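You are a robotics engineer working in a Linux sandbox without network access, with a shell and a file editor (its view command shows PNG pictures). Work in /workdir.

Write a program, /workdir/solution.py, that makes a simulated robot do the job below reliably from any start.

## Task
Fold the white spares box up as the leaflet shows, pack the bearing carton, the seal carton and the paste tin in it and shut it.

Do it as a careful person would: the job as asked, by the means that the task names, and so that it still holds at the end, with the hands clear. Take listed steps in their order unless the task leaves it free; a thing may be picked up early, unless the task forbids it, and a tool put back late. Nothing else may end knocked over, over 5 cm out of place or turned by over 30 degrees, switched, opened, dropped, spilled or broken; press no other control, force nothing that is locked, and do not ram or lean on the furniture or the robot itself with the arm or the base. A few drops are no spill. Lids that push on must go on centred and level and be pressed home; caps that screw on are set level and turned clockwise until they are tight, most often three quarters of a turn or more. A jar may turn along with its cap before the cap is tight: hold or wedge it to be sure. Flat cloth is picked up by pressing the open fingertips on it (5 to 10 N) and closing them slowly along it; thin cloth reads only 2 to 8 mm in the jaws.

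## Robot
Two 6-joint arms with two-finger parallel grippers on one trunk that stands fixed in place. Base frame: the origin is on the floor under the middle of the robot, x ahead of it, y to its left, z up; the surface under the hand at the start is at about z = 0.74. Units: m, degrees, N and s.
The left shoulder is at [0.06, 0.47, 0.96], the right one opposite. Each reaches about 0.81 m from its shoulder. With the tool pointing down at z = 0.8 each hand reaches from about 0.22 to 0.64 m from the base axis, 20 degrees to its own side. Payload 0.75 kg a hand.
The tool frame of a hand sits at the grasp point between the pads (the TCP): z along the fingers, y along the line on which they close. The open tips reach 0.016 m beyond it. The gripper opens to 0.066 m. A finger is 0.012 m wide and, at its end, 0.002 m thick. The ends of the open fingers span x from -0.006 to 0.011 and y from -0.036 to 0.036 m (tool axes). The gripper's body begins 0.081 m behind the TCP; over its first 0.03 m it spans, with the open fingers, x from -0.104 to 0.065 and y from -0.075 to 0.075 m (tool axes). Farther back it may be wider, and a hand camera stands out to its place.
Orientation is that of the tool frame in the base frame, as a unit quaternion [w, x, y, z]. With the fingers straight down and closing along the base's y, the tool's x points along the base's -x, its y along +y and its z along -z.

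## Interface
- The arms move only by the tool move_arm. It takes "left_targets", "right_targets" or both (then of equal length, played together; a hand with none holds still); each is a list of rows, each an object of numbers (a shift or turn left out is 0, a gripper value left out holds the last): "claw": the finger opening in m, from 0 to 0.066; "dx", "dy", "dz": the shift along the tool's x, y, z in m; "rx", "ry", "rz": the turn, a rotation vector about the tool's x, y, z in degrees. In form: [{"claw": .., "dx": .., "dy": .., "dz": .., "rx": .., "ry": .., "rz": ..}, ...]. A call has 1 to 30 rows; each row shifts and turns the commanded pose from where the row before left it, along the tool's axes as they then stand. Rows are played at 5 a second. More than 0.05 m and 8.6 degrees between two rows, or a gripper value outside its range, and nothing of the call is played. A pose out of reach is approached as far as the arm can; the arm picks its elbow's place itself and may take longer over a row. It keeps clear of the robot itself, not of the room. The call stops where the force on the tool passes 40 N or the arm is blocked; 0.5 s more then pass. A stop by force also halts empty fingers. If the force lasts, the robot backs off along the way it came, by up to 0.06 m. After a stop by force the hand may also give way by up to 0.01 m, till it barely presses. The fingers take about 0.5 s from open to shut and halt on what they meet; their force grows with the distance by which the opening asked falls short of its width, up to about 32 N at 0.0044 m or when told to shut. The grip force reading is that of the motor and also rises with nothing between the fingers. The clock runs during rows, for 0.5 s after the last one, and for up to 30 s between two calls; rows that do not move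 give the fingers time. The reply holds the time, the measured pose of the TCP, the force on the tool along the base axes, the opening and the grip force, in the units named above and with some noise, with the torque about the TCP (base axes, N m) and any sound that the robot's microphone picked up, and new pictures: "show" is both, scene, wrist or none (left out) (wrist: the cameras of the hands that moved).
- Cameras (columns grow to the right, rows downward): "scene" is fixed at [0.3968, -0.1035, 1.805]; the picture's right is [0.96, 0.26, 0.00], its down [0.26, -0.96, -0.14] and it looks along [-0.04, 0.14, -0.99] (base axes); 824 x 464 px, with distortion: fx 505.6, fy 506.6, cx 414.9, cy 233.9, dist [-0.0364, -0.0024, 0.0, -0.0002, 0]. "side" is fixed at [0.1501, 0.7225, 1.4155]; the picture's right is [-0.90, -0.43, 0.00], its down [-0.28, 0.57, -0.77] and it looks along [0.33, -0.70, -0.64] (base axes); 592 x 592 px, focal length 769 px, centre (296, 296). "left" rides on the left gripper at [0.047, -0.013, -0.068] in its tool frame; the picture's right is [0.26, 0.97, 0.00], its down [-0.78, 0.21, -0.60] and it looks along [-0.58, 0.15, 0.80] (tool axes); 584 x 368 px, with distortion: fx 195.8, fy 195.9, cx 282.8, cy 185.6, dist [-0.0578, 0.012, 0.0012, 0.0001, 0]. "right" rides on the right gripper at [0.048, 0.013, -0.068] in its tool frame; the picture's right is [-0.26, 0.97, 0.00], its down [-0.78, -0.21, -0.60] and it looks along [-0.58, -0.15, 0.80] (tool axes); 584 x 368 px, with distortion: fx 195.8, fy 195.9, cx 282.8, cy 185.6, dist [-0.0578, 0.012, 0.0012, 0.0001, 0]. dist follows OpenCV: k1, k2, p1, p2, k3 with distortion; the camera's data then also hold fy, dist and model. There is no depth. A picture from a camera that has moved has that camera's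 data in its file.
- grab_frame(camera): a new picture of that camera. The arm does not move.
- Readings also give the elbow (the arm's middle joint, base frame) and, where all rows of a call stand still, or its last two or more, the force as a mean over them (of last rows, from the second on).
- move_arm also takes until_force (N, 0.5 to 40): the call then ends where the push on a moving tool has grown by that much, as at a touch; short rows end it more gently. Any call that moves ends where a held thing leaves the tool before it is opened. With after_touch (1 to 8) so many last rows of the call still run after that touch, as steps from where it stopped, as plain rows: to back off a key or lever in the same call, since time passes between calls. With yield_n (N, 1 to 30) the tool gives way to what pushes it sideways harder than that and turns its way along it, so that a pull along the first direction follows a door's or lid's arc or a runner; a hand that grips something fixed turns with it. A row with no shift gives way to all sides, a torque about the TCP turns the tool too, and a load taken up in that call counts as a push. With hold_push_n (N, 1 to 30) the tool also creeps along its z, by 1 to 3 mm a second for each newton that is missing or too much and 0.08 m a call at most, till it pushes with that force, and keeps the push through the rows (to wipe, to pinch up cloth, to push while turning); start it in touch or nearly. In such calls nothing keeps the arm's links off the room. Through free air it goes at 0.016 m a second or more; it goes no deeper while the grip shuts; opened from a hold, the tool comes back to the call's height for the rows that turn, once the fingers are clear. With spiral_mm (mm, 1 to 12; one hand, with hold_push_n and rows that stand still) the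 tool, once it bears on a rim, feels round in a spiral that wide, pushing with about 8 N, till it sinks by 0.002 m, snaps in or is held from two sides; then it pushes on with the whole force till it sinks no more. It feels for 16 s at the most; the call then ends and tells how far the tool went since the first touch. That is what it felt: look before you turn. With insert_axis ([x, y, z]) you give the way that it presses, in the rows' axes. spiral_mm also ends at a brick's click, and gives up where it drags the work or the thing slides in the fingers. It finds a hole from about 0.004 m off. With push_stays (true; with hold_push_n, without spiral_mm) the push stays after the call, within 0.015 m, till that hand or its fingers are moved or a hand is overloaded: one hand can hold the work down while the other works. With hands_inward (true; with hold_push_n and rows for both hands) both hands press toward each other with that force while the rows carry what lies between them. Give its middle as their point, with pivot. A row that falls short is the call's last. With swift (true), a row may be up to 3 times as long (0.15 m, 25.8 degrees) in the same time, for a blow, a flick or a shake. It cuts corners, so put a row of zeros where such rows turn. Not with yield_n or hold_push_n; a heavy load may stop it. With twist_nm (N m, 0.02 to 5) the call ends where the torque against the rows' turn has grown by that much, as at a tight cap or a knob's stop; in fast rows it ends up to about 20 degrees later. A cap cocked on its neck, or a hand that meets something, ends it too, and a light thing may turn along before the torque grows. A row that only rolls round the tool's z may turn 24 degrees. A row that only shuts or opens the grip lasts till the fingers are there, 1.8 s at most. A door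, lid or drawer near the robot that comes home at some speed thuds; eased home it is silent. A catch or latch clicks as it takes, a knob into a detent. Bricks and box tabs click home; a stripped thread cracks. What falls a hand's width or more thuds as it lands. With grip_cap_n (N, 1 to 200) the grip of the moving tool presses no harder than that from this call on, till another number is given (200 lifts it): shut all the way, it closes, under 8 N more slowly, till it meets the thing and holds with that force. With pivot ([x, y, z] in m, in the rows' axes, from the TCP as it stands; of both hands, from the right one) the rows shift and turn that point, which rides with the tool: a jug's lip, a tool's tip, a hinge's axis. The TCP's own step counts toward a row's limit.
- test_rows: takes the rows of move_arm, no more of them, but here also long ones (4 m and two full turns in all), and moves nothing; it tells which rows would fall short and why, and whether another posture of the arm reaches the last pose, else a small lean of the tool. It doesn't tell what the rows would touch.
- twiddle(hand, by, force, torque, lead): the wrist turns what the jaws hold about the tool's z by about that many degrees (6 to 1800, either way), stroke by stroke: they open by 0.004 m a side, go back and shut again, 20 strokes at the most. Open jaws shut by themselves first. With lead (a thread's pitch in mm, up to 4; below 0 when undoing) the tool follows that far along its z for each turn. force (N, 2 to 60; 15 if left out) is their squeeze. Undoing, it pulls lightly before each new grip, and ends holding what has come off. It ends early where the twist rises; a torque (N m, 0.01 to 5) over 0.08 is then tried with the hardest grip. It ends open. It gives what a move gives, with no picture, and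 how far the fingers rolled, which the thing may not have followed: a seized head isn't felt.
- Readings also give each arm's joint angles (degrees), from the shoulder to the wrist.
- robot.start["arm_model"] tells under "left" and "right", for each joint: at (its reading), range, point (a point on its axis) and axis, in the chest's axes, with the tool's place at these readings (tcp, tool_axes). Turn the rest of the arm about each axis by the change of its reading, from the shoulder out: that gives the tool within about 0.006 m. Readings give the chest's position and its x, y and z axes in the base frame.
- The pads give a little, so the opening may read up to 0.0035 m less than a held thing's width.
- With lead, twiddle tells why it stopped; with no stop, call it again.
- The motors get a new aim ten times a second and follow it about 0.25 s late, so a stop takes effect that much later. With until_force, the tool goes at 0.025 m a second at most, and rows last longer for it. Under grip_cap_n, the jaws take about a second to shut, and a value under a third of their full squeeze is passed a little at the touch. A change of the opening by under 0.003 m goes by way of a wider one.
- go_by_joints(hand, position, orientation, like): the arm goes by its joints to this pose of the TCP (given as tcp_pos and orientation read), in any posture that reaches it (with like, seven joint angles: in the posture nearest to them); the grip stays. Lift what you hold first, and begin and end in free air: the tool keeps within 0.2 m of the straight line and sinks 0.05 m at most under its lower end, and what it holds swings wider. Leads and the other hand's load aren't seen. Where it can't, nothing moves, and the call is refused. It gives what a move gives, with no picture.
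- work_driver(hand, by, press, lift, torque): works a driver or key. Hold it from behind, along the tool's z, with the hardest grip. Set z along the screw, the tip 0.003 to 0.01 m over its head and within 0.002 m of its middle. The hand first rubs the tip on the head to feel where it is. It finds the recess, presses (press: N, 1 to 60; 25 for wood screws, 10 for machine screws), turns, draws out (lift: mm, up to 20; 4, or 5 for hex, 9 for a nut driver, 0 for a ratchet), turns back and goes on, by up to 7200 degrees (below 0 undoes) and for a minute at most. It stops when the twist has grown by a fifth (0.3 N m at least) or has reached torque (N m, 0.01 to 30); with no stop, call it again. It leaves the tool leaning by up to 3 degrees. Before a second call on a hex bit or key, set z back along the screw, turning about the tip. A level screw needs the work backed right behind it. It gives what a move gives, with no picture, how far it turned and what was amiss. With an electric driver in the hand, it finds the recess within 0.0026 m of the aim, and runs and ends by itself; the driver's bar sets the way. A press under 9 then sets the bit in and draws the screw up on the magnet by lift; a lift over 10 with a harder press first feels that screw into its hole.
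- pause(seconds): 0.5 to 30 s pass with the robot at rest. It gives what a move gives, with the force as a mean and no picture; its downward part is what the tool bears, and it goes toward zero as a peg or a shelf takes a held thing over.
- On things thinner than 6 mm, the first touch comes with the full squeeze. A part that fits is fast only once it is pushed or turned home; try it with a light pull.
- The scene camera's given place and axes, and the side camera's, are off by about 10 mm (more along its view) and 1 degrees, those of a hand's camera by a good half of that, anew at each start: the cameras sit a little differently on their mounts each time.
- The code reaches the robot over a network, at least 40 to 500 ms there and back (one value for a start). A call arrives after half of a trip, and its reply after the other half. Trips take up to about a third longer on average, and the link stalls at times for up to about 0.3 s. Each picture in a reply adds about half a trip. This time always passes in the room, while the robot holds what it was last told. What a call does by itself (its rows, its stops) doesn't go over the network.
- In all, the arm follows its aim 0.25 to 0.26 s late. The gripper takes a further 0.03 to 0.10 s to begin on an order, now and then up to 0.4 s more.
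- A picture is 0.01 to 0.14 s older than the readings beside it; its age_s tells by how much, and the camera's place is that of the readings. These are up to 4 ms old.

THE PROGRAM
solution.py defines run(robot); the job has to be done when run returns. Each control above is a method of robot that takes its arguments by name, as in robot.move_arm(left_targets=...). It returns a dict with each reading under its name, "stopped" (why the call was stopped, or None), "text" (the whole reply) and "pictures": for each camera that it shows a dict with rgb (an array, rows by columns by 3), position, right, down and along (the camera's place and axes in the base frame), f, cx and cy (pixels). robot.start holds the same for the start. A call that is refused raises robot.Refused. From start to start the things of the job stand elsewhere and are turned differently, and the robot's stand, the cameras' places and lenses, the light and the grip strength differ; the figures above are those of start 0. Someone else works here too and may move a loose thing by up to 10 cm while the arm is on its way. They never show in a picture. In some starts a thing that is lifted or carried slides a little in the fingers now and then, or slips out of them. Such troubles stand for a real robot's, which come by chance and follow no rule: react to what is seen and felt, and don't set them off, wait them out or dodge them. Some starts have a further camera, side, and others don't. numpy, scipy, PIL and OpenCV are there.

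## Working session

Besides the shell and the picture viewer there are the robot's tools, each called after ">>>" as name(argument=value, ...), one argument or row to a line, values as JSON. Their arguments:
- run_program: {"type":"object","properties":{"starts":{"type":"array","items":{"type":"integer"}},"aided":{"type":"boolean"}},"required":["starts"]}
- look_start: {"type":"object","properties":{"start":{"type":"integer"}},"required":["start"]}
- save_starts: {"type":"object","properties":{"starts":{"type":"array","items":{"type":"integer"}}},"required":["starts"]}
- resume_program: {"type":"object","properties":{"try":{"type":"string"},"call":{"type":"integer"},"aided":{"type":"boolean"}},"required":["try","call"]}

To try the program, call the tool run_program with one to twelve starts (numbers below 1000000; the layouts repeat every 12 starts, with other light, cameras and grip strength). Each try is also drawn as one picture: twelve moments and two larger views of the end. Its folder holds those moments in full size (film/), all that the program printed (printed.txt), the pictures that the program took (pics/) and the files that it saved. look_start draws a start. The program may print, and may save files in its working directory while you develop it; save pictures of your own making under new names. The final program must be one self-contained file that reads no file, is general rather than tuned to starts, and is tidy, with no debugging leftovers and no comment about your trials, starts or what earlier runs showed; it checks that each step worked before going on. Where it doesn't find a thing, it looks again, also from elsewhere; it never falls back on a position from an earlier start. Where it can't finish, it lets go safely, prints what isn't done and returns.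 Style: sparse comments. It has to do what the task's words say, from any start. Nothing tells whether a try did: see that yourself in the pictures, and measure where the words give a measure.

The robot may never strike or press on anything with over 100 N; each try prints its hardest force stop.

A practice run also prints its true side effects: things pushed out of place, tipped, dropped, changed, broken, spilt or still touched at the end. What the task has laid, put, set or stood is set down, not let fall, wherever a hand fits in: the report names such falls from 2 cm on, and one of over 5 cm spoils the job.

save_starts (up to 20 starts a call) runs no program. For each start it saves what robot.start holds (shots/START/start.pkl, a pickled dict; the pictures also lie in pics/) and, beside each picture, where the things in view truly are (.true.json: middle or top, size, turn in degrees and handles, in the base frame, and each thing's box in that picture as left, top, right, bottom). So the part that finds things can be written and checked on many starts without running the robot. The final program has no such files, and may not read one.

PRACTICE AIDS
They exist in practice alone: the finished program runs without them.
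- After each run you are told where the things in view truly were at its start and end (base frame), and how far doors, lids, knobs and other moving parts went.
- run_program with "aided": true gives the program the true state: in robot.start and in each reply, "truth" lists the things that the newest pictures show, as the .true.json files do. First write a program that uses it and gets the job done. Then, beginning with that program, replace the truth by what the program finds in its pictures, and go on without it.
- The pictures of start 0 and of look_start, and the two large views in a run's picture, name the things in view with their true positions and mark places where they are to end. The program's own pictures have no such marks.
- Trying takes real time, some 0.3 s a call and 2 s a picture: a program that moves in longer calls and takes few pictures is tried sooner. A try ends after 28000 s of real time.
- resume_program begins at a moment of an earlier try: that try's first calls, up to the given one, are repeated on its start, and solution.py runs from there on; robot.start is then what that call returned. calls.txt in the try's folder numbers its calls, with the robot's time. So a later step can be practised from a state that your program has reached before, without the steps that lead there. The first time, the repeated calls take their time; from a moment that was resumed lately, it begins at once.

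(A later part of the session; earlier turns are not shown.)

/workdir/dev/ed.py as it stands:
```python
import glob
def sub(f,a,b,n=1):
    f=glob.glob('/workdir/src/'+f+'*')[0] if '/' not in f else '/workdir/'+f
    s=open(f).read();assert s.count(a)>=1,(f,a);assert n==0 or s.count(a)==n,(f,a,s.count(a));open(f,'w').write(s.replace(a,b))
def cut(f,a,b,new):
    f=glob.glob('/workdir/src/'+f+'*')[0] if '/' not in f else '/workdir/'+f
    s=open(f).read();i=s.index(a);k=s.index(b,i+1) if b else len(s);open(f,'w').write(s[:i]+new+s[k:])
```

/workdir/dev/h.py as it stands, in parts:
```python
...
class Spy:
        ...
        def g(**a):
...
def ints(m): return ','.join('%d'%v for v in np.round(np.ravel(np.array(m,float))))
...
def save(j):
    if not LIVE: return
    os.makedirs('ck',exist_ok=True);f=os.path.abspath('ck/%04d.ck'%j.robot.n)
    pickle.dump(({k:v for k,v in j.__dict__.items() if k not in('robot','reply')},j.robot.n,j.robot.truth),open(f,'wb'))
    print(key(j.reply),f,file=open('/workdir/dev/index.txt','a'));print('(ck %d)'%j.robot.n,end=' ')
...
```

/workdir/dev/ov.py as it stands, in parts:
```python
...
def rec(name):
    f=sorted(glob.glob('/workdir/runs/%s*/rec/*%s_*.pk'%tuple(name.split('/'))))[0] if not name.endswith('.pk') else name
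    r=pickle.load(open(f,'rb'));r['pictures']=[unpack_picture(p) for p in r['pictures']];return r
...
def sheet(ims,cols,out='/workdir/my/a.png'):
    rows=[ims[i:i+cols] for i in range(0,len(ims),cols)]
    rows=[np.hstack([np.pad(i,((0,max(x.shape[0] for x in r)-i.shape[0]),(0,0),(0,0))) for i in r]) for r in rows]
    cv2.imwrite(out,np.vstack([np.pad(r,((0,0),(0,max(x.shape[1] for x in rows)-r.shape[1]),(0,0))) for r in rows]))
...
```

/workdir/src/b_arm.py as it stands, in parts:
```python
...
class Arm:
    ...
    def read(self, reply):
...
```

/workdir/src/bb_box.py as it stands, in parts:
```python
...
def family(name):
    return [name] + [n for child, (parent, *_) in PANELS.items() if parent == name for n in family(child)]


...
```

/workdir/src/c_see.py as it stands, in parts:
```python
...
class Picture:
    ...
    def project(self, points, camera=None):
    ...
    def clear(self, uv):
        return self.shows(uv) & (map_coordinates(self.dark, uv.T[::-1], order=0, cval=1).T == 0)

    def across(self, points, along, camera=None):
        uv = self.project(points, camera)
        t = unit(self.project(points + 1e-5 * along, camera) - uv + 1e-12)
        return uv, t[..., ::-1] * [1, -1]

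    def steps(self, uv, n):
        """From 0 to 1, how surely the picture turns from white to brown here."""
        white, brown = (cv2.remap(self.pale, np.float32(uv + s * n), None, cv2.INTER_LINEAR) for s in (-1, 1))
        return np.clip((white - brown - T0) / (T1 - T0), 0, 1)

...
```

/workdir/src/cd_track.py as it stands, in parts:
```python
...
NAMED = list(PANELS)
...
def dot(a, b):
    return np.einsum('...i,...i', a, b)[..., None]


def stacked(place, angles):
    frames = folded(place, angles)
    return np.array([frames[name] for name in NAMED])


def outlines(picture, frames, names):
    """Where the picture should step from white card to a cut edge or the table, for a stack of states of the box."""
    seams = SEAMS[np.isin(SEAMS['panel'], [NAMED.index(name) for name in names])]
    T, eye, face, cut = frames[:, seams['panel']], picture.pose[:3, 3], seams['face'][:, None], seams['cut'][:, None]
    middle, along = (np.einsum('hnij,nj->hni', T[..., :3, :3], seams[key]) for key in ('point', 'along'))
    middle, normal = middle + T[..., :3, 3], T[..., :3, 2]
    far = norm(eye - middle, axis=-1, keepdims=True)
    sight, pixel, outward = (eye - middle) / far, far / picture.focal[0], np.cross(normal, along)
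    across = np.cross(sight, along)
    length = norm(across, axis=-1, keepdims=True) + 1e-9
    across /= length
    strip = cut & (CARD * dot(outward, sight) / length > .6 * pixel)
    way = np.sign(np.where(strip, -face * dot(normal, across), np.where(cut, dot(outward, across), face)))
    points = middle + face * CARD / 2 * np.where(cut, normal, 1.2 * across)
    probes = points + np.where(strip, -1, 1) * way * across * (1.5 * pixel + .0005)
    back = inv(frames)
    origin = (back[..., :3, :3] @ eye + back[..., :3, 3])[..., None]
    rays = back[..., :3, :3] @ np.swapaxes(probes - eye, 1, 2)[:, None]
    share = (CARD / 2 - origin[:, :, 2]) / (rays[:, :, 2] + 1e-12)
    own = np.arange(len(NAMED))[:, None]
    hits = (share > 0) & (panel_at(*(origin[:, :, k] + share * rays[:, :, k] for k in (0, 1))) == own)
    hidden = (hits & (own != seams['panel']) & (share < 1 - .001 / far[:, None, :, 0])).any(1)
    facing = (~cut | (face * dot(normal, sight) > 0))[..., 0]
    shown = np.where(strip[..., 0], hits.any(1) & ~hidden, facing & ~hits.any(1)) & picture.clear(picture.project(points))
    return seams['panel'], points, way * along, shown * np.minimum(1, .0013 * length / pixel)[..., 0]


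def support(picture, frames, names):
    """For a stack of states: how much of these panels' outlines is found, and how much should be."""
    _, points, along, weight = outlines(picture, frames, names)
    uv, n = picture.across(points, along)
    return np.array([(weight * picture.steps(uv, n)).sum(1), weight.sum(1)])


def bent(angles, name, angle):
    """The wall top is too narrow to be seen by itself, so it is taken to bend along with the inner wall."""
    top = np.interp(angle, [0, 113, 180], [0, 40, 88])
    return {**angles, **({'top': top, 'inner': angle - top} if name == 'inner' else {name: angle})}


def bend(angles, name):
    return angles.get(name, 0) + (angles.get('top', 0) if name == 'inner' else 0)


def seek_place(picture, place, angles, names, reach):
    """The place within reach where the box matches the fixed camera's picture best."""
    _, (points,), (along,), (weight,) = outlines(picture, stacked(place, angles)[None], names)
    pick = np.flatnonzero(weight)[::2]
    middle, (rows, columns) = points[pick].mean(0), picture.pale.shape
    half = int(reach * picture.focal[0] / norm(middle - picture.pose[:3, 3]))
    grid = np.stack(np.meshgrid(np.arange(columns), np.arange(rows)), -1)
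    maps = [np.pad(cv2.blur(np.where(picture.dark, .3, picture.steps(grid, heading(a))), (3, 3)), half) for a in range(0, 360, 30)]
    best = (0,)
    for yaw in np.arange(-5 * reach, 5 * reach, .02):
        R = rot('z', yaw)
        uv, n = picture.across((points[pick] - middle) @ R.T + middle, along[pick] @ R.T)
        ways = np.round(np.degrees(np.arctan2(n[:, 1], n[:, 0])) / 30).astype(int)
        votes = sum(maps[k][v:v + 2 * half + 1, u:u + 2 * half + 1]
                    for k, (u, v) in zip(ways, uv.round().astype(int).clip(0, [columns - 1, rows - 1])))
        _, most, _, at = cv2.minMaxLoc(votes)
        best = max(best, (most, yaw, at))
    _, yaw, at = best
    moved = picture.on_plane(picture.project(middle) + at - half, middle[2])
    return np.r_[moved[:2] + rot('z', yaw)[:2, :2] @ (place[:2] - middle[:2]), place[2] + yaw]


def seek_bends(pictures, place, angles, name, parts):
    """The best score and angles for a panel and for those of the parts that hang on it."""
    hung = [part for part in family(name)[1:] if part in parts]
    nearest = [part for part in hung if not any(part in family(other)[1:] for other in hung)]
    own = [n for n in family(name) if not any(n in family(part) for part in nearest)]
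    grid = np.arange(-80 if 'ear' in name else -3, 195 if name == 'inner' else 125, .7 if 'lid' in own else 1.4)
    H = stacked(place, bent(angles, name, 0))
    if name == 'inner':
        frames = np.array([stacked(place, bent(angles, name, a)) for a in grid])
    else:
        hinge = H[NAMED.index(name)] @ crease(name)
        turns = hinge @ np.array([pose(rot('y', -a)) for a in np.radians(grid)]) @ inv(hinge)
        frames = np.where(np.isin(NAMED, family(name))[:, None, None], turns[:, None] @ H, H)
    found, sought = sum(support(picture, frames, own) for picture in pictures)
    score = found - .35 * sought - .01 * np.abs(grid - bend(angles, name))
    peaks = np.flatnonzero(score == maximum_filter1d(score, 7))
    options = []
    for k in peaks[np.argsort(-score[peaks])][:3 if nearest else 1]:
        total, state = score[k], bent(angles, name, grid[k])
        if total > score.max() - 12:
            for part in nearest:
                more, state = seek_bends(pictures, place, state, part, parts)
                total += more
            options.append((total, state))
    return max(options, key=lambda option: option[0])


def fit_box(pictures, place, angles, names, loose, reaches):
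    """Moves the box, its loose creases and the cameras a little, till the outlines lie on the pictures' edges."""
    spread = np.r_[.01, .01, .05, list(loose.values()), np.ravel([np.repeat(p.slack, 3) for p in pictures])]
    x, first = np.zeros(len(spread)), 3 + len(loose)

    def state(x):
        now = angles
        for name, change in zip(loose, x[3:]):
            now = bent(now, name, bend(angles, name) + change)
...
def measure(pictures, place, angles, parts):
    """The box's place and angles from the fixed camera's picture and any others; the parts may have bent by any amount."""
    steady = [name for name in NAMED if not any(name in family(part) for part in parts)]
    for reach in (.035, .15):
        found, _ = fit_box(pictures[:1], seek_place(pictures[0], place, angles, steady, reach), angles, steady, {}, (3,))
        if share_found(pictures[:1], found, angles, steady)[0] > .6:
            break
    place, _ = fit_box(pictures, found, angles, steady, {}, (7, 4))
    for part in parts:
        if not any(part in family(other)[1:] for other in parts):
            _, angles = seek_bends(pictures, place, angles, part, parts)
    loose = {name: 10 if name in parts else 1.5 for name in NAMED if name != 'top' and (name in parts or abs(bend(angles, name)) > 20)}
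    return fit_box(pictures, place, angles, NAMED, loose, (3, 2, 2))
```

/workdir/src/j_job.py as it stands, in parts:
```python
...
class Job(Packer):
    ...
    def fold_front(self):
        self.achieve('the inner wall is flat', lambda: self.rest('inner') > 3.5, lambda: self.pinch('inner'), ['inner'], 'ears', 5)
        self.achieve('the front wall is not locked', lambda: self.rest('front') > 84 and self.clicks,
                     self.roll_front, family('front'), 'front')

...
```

```bash
cd /workdir && cat > dev/sv.py <<'EOF'
"""show support at the true state (after camera fit)"""
from ov import *
ims=[];k=float(os.environ.get('K',1.5))
for n in sys.argv[1:]:
    r=rec(n);T={**r['angles'],**r['true_angles']};pl,_=fit_box(r['pictures'],r['true_place'],T,NAMED,{},(3,2))
    if os.environ.get('EST'): pl,T=measure(r['pictures'],r['place'],r['angles'],[p for p in r['parts'] if p!='top'])[:2]
    for p in r['pictures']:
        kk=k*(1.31 if p.hand is None else 1)
        im=cv2.resize(p.rgb[...,::-1],None,fx=kk,fy=kk,interpolation=cv2.INTER_CUBIC)
        _,(P,),(a,),(w,)=outlines(p,stacked(pl,T)[None],NAMED);uv,nn=p.across(P[w>0],a[w>0]);g=p.steps(uv[None],nn[None])[0]
        for u,s in zip(uv,g): cv2.circle(im,tuple(np.int32(((u+.5)*kk-.5)*8).tolist()),9,(0,200,0) if s>.5 else (0,0,255),-1,cv2.LINE_AA,3)
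        if p.hand is None:
            c=((uv.min(0)+uv.max(0))/2*kk).astype(int);w,h=int(90*kk),int(140*kk)
            im=np.pad(im,((h,h),(w,w),(0,0)))[c[1]:c[1]+2*h,c[0]:c[0]+2*w]
        ims.append(im)
sheet(ims,int(os.environ.get('C',2)))
EOF
K=1.15 C=4 dev/py dev/sv.py 045_start12/0176 047_start14/0514 047_start14/0842 045_start12/0923 047_start14/1096 045_start19/0794
```

```text
(no output)
```

View /workdir/my/a.png

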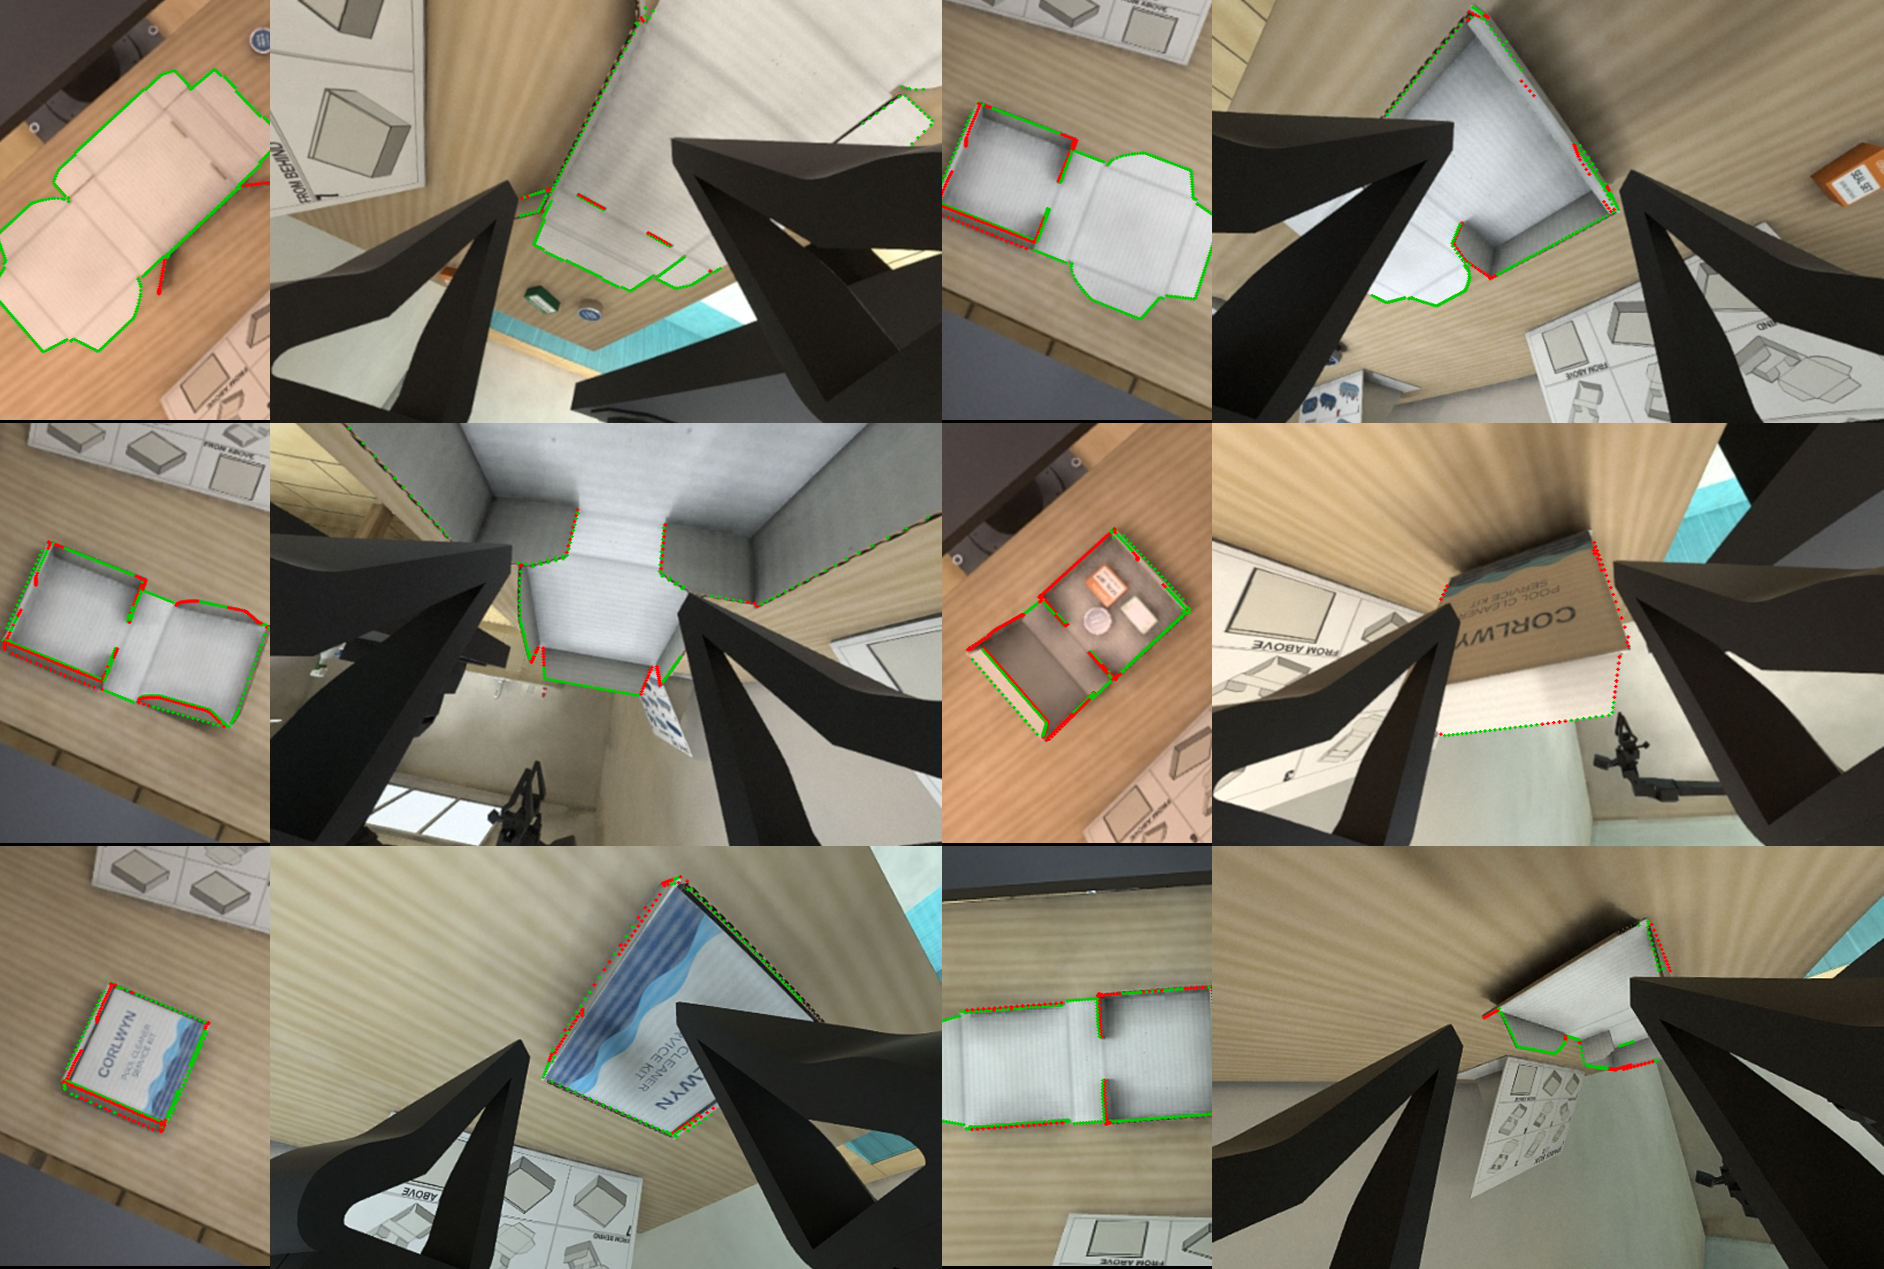

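```bash
cd /workdir && dev/py - <<'EOF'
from ed import *
cut('cd_',"    facing = (~cut","def support(",'''    white = (~cut | ((face * dot(normal, sight) > 0) & (face * normal[..., 2:] > -.2)))[..., 0]
    shown = np.where(strip[..., 0], ~hidden, white & ~hits.any(1)) & picture.clear(picture.project(points))
    return seams['panel'], points, way * along, shown * np.minimum(1, .0013 * length / pixel)[..., 0]


''')
cut('cd_',"def bent(","def bend(",'''def bent(angles, name, angle):
    """The wall top and the inner wall are mostly hidden, so they are taken to roll over as the front wall rises."""
    if name == 'front':
        angles = bent(angles, 'inner', np.interp(angle, [5, 50, 86], [min(20, bend(angles, 'inner')), 113, 179]))
    top = np.interp(angle, [0, 113, 180], [0, 40, 88])
    return {**angles, **({'top': top, 'inner': angle - top} if name == 'inner' else {name: angle})}


''')
cut('cd_',"def seek_bends(","def fit_box(",'''def seek_bend(pictures, place, angles, name, own):
    """The best score and angles when one crease is bent through all its range."""
    grid = np.arange(-80 if 'ear' in name else 0, 96 if name in ('front', 'lid') else 118, .8 if name == 'lid' else 1.4)
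    frames = np.array([stacked(place, bent(angles, name, a)) for a in grid])
    found, sought = sum(support(picture, frames, own) for picture in pictures)
    score = found - .35 * sought - .01 * np.abs(grid - bend(angles, name))
    return score.max(), bent(angles, name, grid[score.argmax()])


''')
cut('cd_',"    for part in parts:\n        if not any(part in family(other)","    loose =",'''    for part in parts:
        own = [name for name in family(part) if name == part or name not in parts]
        if part == 'lid':
            backs = np.arange(0, 91, 6.)
            for _ in range(2):
                options = [seek_bend(pictures, place, bent(angles, 'back', a), 'lid', family('back')) for a in backs]
                _, angles = max(options, key=lambda option: option[0])
                backs = angles['back'] + np.array([-4, -2, 0, 2, 4])
        elif part != 'back':
            _, angles = seek_bend(pictures, place, angles, part, own)
''')
sub('dev/ev.py',"if p!='top']","if p!='top' and (p!='inner' or len(r['parts'])==1)]")
sub('dev/sv.py',"if p!='top']","if p!='top' and (p!='inner' or len(r['parts'])==1)]")
sub('j_',"family('front'), 'front')","['front'], 'front')")
EOF
dev/py dev/ev.py '04[57]'; for o in "ALPHA=.25" "ALPHA=.7" "T0=.04 T1=.14"; do echo $o;  dev/py dev/ev.py '04[57]' $o > /tmp/o.txt; wc -l < /tmp/o.txt; tail -2 /tmp/o.txt; done
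```

```text
045_start12/0923 -1,0,0 *B30+7(0.6/10) *L32-15(0.2/1) s 0.49 0.56
045_start12/0983 -1,0,0 *B90-3(0.2/29) *L92+9(0.9/27) s 0.68 0.59
045_start14/0225 0,1,0 *Sn13-3(1.0/49) s 0.85 0.88
045_start14/0534 0,0,0 F52+38(0.1/2) I143+35(0.3/1) s 0.59 0.78
045_start14/0606 0,0,0 I114+29(0.7/29) s 0.59 0.78
045_start19/1035 1,32,-1 F64+28(0.8/13) I117+62(0.0/9) *B14-13(0.8/8) *L37-5(0.5/3) s 0.56 0.22
045_start19/1065 1,2,0 F14+48(0.6/10) I104+12(0.2/101) *B3-3(1.0/36) *L31+4(0.4/2) K71-6(0.8/48) s 0.69 0.67
045_start19/1100 1,-1,0 *B5-3(0.8/15) *L39+4(0.6/2) s 0.65 0.65
047_start14/0658 0,0,0 *Wn34-13(0.5/50) s 0.53 0.68
047_start14/0752 -169,-4,1 *Sn90+32(0.4/55) s 0.22 0.50
047_start14/0774 -142,2,-3 *K14+106(0.0/64) s 0.19 0.29
047_start14/0817 -144,0,-2 *K65-42(0.0/36) s 0.20 0.35
047_start14/0842 158,-62,2 *B0+51(0.2/9) *L25+64(0.0/11) s 0.20 0.06
047_start14/0897 153,5,1 *B42+6(0.1/20) *L38+60(0.1/11) s 0.24 0.09
047_start14/1096 0,-3,0 *B88+3(0.4/45) s 0.58 0.59
189 t 0.60 place med [-0.1 -0.   0.1] p90 [0.8 0.7 0.4] share p5/50 [[0.44, 0.7], [0.57, 0.78]]
F n4 0.2/1.0; I n3 -0.7/0.7; B n11 0.7/12.9; L n11 1.5/59.5; K n11 -1.0/41.8; Sf n18 -0.5/1.7; Eff n10 0.4/1.2; Ebf n9 0.4/1.3; Wf n16 0.4/1.3; Sn n33 -0.6/1.6; Efn n12 0.3/1.2; Ebn n20 -0.6/0.8; Wn n27 -0.0/1.4; 
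ALPHA=.25
18
189 t 0.56 place med [-0.  -0.   0.1] p90 [0.8 0.8 0.4] share p5/50 [[0.45, 0.71], [0.6, 0.8]]
F n4 0.6/1.2; I n3 -0.9/1.5; B n11 0.9/12.5; L n11 1.7/15.5; K n11 -1.0/42.7; Sf n18 -0.5/1.6; Eff n10 0.4/1.2; Ebf n9 0.4/2.3; Wf n16 0.4/1.2; Sn n33 -0.8/1.5; Efn n12 0.3/1.1; Ebn n20 -0.6/0.7; Wn n27 0.0/1.2; 
ALPHA=.7
18
189 t 0.70 place med [-0.2  0.1  0.1] p90 [0.8 0.7 0.4] share p5/50 [[0.44, 0.69], [0.55, 0.75]]
F n4 -0.1/1.7; I n3 -0.7/1.0; B n11 -0.2/16.1; L n11 4.0/52.3; K n11 -1.1/42.3; Sf n18 -0.4/1.8; Eff n10 0.4/1.3; Ebf n9 0.5/9.5; Wf n16 0.5/1.4; Sn n33 -0.5/1.7; Efn n12 0.4/1.2; Ebn n20 -0.3/1.1; Wn n27 -0.0/1.3; 
T0=.04 T1=.14
19
189 t 0.68 place med [-0.1 -0.   0.1] p90 [0.8 0.8 0.4] share p5/50 [[0.4, 0.65], [0.47, 0.72]]
F n4 0.1/1.0; I n3 -0.7/0.7; B n11 0.9/12.1; L n11 1.3/48.8; K n11 -1.0/41.8; Sf n18 -0.4/1.7; Eff n10 0.4/1.2; Ebf n9 0.5/9.2; Wf n16 0.4/1.3; Sn n33 -0.6/1.6; Efn n12 0.3/1.2; Ebn n20 -0.6/0.9; Wn n27 -0.0/1.3; 
```

```bash
cd /workdir && cat > /tmp/t.py <<'EOF'
from ov import *
import h,inspect
src=open('/workdir/src/cd_track.py').read();i=src.index('def outlines');k=src.index('def support')
exec(src[i:k].replace('def outlines','def o2').replace("    return seams['panel']","    return locals()#"))
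rows=[]
for f in sorted(glob.glob('/workdir/runs/04[57]*/rec/*loc.pk')):
    r=rec(f);T={**r['angles'],**r['true_angles']};pl,_=fit_box(r['pictures'],r['true_place'],T,NAMED,{},(3,2))
    for p in r['pictures']:
        L=o2(p,stacked(pl,T)[None],NAMED);s=L['shown'][0];g=lambda a:np.broadcast_to(a,(1,len(s),1))[0,s,0]
        uv,n=p.across(L['points'][0,s],(L['way']*L['along'])[0,s])
        if not len(uv): continue
        def c(a,b,o=0): return (cv2.remap(p.pale,np.float32(uv+o+a*n)[None],None,1)-cv2.remap(p.pale,np.float32(uv+o+b*n)[None],None,1))[0]
        w=g(CARD*dot(L['outward'],L['sight'])/L['length']/L['pixel']);own=g(L['face']*dot(L['normal'],L['sight']))>.05
        kind=np.where(g(L['strip']),np.where(own,0,np.where(L['hits'].any(1)[0,s],1,2)),np.where(g(L['cut']),3,4))
        prof=np.array([c(a-.5,a+.5) for a in np.arange(-2,2.1,.5)]).T
        rows.append(np.c_[np.full(len(uv),p.hand is not None),kind,w,g(L['face']*L['normal'][...,2:]),g(L['points'][...,2:])-TABLE,c(-1,1),c(-1,1,np.array([9,7])),prof])
R=np.concatenate(rows);np.save('/tmp/R.npy',R)
for cam in (0,1):
  for k,nm in enumerate(['strip/own','strip/card','strip/table','silh','crease']):
    for lo,hi in ((.6,1.2),(1.2,2),(2,99)) if k<3 else ((-99,99),):
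      for a,b in ((-1,-.2),(-.2,.3),(.3,1.1)) if k in(0,3) else ((-1,.006),(.006,1)) if k==4 else ((-2,2),):
        m=(R[:,0]==cam)&(R[:,1]==k)&(R[:,2]>lo)&(R[:,2]<hi)&(R[:,3+(k==4)]>=a)&(R[:,3+(k==4)]<b)
        if m.sum()>100: print('wrist' if cam else 'scene',nm,lo,a,m.sum(),'hit %.2f fa %.2f'%((R[m,5]>.057).mean(),(R[m,6]>.057).mean()),'med %.2f'%np.median(R[m,5]),ints(100*np.median(R[m,7:],0)))
EOF
dev/py /tmp/t.py
```

```text
scene strip/own 0.6 -0.2 9313 hit 0.53 fa 0.13 med 0.07 2,4,6,6,4,1,-2,-3,-3
scene strip/own 0.6 0.3 2156 hit 0.99 fa 0.18 med 0.31 2,4,9,13,17,17,10,3,0
scene strip/own 1.2 -0.2 9076 hit 0.41 fa 0.06 med 0.01 1,2,3,3,2,-2,-7,-9,-8
scene strip/own 1.2 0.3 901 hit 0.99 fa 0.03 med 0.32 1,4,9,15,19,17,9,1,-3
scene strip/card 0.6 -2 4306 hit 0.79 fa 0.07 med 0.23 4,6,9,12,13,10,4,-1,-3
scene strip/card 1.2 -2 10470 hit 0.72 fa 0.04 med 0.19 3,5,8,10,11,8,3,-2,-3
scene strip/table 0.6 -2 11224 hit 0.22 fa 0.04 med -0.04 0,1,2,2,-1,-5,-9,-10,-8
scene strip/table 1.2 -2 8364 hit 0.46 fa 0.07 med 0.04 1,2,3,5,4,-1,-7,-11,-11
scene silh -99 -0.2 4460 hit 0.63 fa 0.09 med 0.11 2,4,5,6,6,5,3,1,0
scene silh -99 0.3 36615 hit 0.96 fa 0.11 med 0.25 2,5,8,11,14,13,10,6,3
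scene crease -99 -1 4607 hit 0.54 fa 0.06 med 0.07 7,8,7,5,3,2,0,-1,-1
scene crease -99 0.006 5258 hit 0.60 fa 0.06 med 0.16 5,8,10,9,8,7,5,3,1
wrist strip/own 0.6 -0.2 2944 hit 0.64 fa 0.11 med 0.11 2,3,6,8,7,4,-1,-3,-4
wrist strip/own 0.6 0.3 2152 hit 0.87 fa 0.13 med 0.24 2,4,9,12,14,12,5,-2,-6
wrist strip/own 1.2 -0.2 4079 hit 0.81 fa 0.11 med 0.18 2,4,7,10,11,7,0,-6,-8
wrist strip/own 1.2 0.3 2128 hit 0.78 fa 0.16 med 0.24 2,4,8,13,15,11,2,-3,-7
wrist strip/own 2 -0.2 4312 hit 0.86 fa 0.16 med 0.24 1,2,5,9,13,14,11,1,-5
wrist strip/own 2 0.3 1609 hit 0.99 fa 0.19 med 0.55 6,11,18,26,31,28,17,5,-4
wrist strip/card 0.6 -2 2049 hit 0.55 fa 0.06 med 0.09 4,6,9,9,6,0,-3,-5,-5
wrist strip/card 1.2 -2 2013 hit 0.80 fa 0.05 med 0.20 3,5,9,11,12,8,0,-7,-9
wrist strip/card 2 -2 2756 hit 0.97 fa 0.14 med 0.35 3,5,9,14,19,20,14,3,-8
wrist strip/table 0.6 -2 2868 hit 0.26 fa 0.06 med -0.02 0,0,2,2,0,-5,-10,-11,-9
wrist strip/table 1.2 -2 4039 hit 0.68 fa 0.06 med 0.11 0,2,4,6,7,4,-4,-11,-13
wrist strip/table 2 -2 4230 hit 0.81 fa 0.11 med 0.19 1,2,4,7,10,12,6,-5,-15
wrist silh -99 -0.2 3334 hit 0.52 fa 0.09 med 0.06 2,3,4,4,3,3,2,1,1
wrist silh -99 0.3 13785 hit 0.96 fa 0.16 med 0.24 3,6,9,12,13,12,10,6,3
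wrist crease -99 -1 1562 hit 0.47 fa 0.10 med 0.05 3,3,3,3,2,2,1,0,-1
wrist crease -99 0.006 1973 hit 0.58 fa 0.06 med 0.10 3,4,4,4,5,4,4,2,1
```

```bash
cd /workdir && dev/py - <<'EOF'
from ed import *
sub('cd_',"    strip = cut & (CARD * dot(outward, sight) / length > .6 * pixel)\n","    width = cut * CARD * dot(outward, sight) / length / pixel\n    strip = width > .6\n")
sub('cd_',"    probes = points +","    points -= strip * np.maximum(0, .7 - .27 * width) * pixel * way * across\n    probes = points +")
cut('cd_',"    white = (~cut","def support(",'''    white = np.where(cut, (face * dot(normal, sight) > 0) * np.interp(face * normal[..., 2:], [-.3, .4], [0, 1]), .4)[..., 0]
    plain = np.where(strip[..., 0], ~hidden * np.where(hits.any(1), .8, np.clip(width[..., 0] - 1.2, 0, .6)), white * ~hits.any(1))
    weight = plain * picture.clear(picture.project(points)) * np.minimum(1, .0013 * length / pixel)[..., 0]
    return seams['panel'], points, way * along, weight


''')
sub('cd_',"pick = np.flatnonzero(weight)[::2]","pick = np.flatnonzero(weight > .15)[::3]")
sub('cd_',"votes = sum(maps[k]","votes = sum(w * maps[k]")
sub('cd_',"for k, (u, v) in zip(ways,","for w, k, (u, v) in zip(weight[pick], ways,")
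EOF
dev/py dev/ev.py '04[57]'
```

```text
045_start12/0176 0,0,0 *Ebf-37+40(0.6/8) s 0.97 0.93
045_start12/0272 -1,0,0 *Ebn-39+48(0.7/6) s 0.94 0.97
045_start12/0726 -1,0,0 *K19-3(0.9/62) s 0.77 0.81
045_start12/0923 -1,1,0 *B30+8(0.7/10) *L32-17(0.2/1) s 0.58 0.63
045_start12/0983 -1,6,0 *B90-5(0.5/11) *L92+5(0.9/13) s 0.88 0.76
045_start14/0225 0,1,0 *Sn13-3(1.0/49) s 0.99 0.91
045_start14/0254 -1,0,0 *Ebn-21+17(0.7/8) s 0.97 0.91
045_start14/0534 0,0,0 F52+38(0.3/0) I143+35(0.3/1) s 0.73 0.92
045_start14/0606 0,0,0 I114+29(0.6/17) s 0.71 0.77
045_start19/0110 0,0,0 *Sf32-4(0.9/19) s 0.99 0.80
045_start19/0177 1,0,0 *Ebf-37+44(0.6/8) s 0.97 0.94
045_start19/0683 0,0,0 *Wn88+3(0.9/73) s 0.78 0.89
045_start19/0987 1,2,-1 *B12-17(0.9/12) *L40+11(0.2/3) s 0.75 0.69
045_start19/1035 3,-42,-2 F64+27(0.1/5) I117+62(0.0/0) *B14+20(0.4/7) *L37+48(0.0/9) s 0.52 0.48
045_start19/1065 1,2,0 F14+48(0.6/10) I104+12(0.2/78) *L31+4(0.4/2) K71-7(0.8/22) s 0.76 0.67
045_start19/1100 2,-1,0 *B5-3(0.8/14) *L39+4(0.6/2) s 0.79 0.75
045_start23/0366 0,-1,0 *Efn-38+31(0.4/32) s 0.95 0.79
047_start14/0658 -1,1,0 *Wn34-4(0.8/24) s 0.73 0.76
047_start14/0842 -1,1,0 *L25+4(0.7/2) s 0.65 0.82
047_start14/1096 0,-4,0 *B88+4(0.4/19) s 0.64 0.59
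189 t 0.66 place med [-0.2  0.1  0.1] p90 [0.8 0.8 0.4] share p5/50 [[0.61, 0.81], [0.71, 0.85]]
F n4 0.4/0.9; I n3 -1.0/1.6; B n11 0.5/17.2; L n11 3.6/16.6; K n11 -1.8/2.2; Sf n18 -0.5/2.1; Eff n10 0.7/1.3; Ebf n9 0.7/41.1; Wf n16 0.4/1.4; Sn n33 -0.7/1.8; Efn n12 0.7/1.4; Ebn n20 -0.4/3.7; Wn n27 -0.2/2.0; 
```

```bash
cd /workdir && wc -l src/*.py dev/*.py && cat solution.py
```

```text
    99 src/a_geom.py
   164 src/b_arm.py
   101 src/bb_box.py
   225 src/c_see.py
   176 src/cc_scene.py
   186 src/cd_track.py
   118 src/d_move.py
   169 src/e_plan.py
    59 src/ee_watch.py
   280 src/f_fold.py
   104 src/g_lid.py
   134 src/h_pack.py
   223 src/j_job.py
    71 dev/cal.py
    28 dev/cal2.py
    24 dev/cal3.py
    27 dev/cal4.py
     7 dev/cal5.py
    62 dev/dry.py
     7 dev/ed.py
    21 dev/ev.py
    26 dev/feas.py
    13 dev/ff.py
    40 dev/fing.py
    22 dev/fr.py
    18 dev/fr2.py
    13 dev/gv.py
   129 dev/h.py
     7 dev/jt.py
     8 dev/k.py
    35 dev/kin.py
    16 dev/mont.py
    28 dev/ov.py
    22 dev/rect.py
    17 dev/sc.py
    16 dev/sv.py
     6 dev/t1.py
    11 dev/tb.py
     9 dev/tipv.py
    15 dev/top.py
    11 dev/u.py
   124 dev/x.py
    52 dev/y.py
  2923 total
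import sys; sys.path.insert(0,'/workdir/dev')
import h
def run(robot): h.main(robot,cheat=True,full=True)
```

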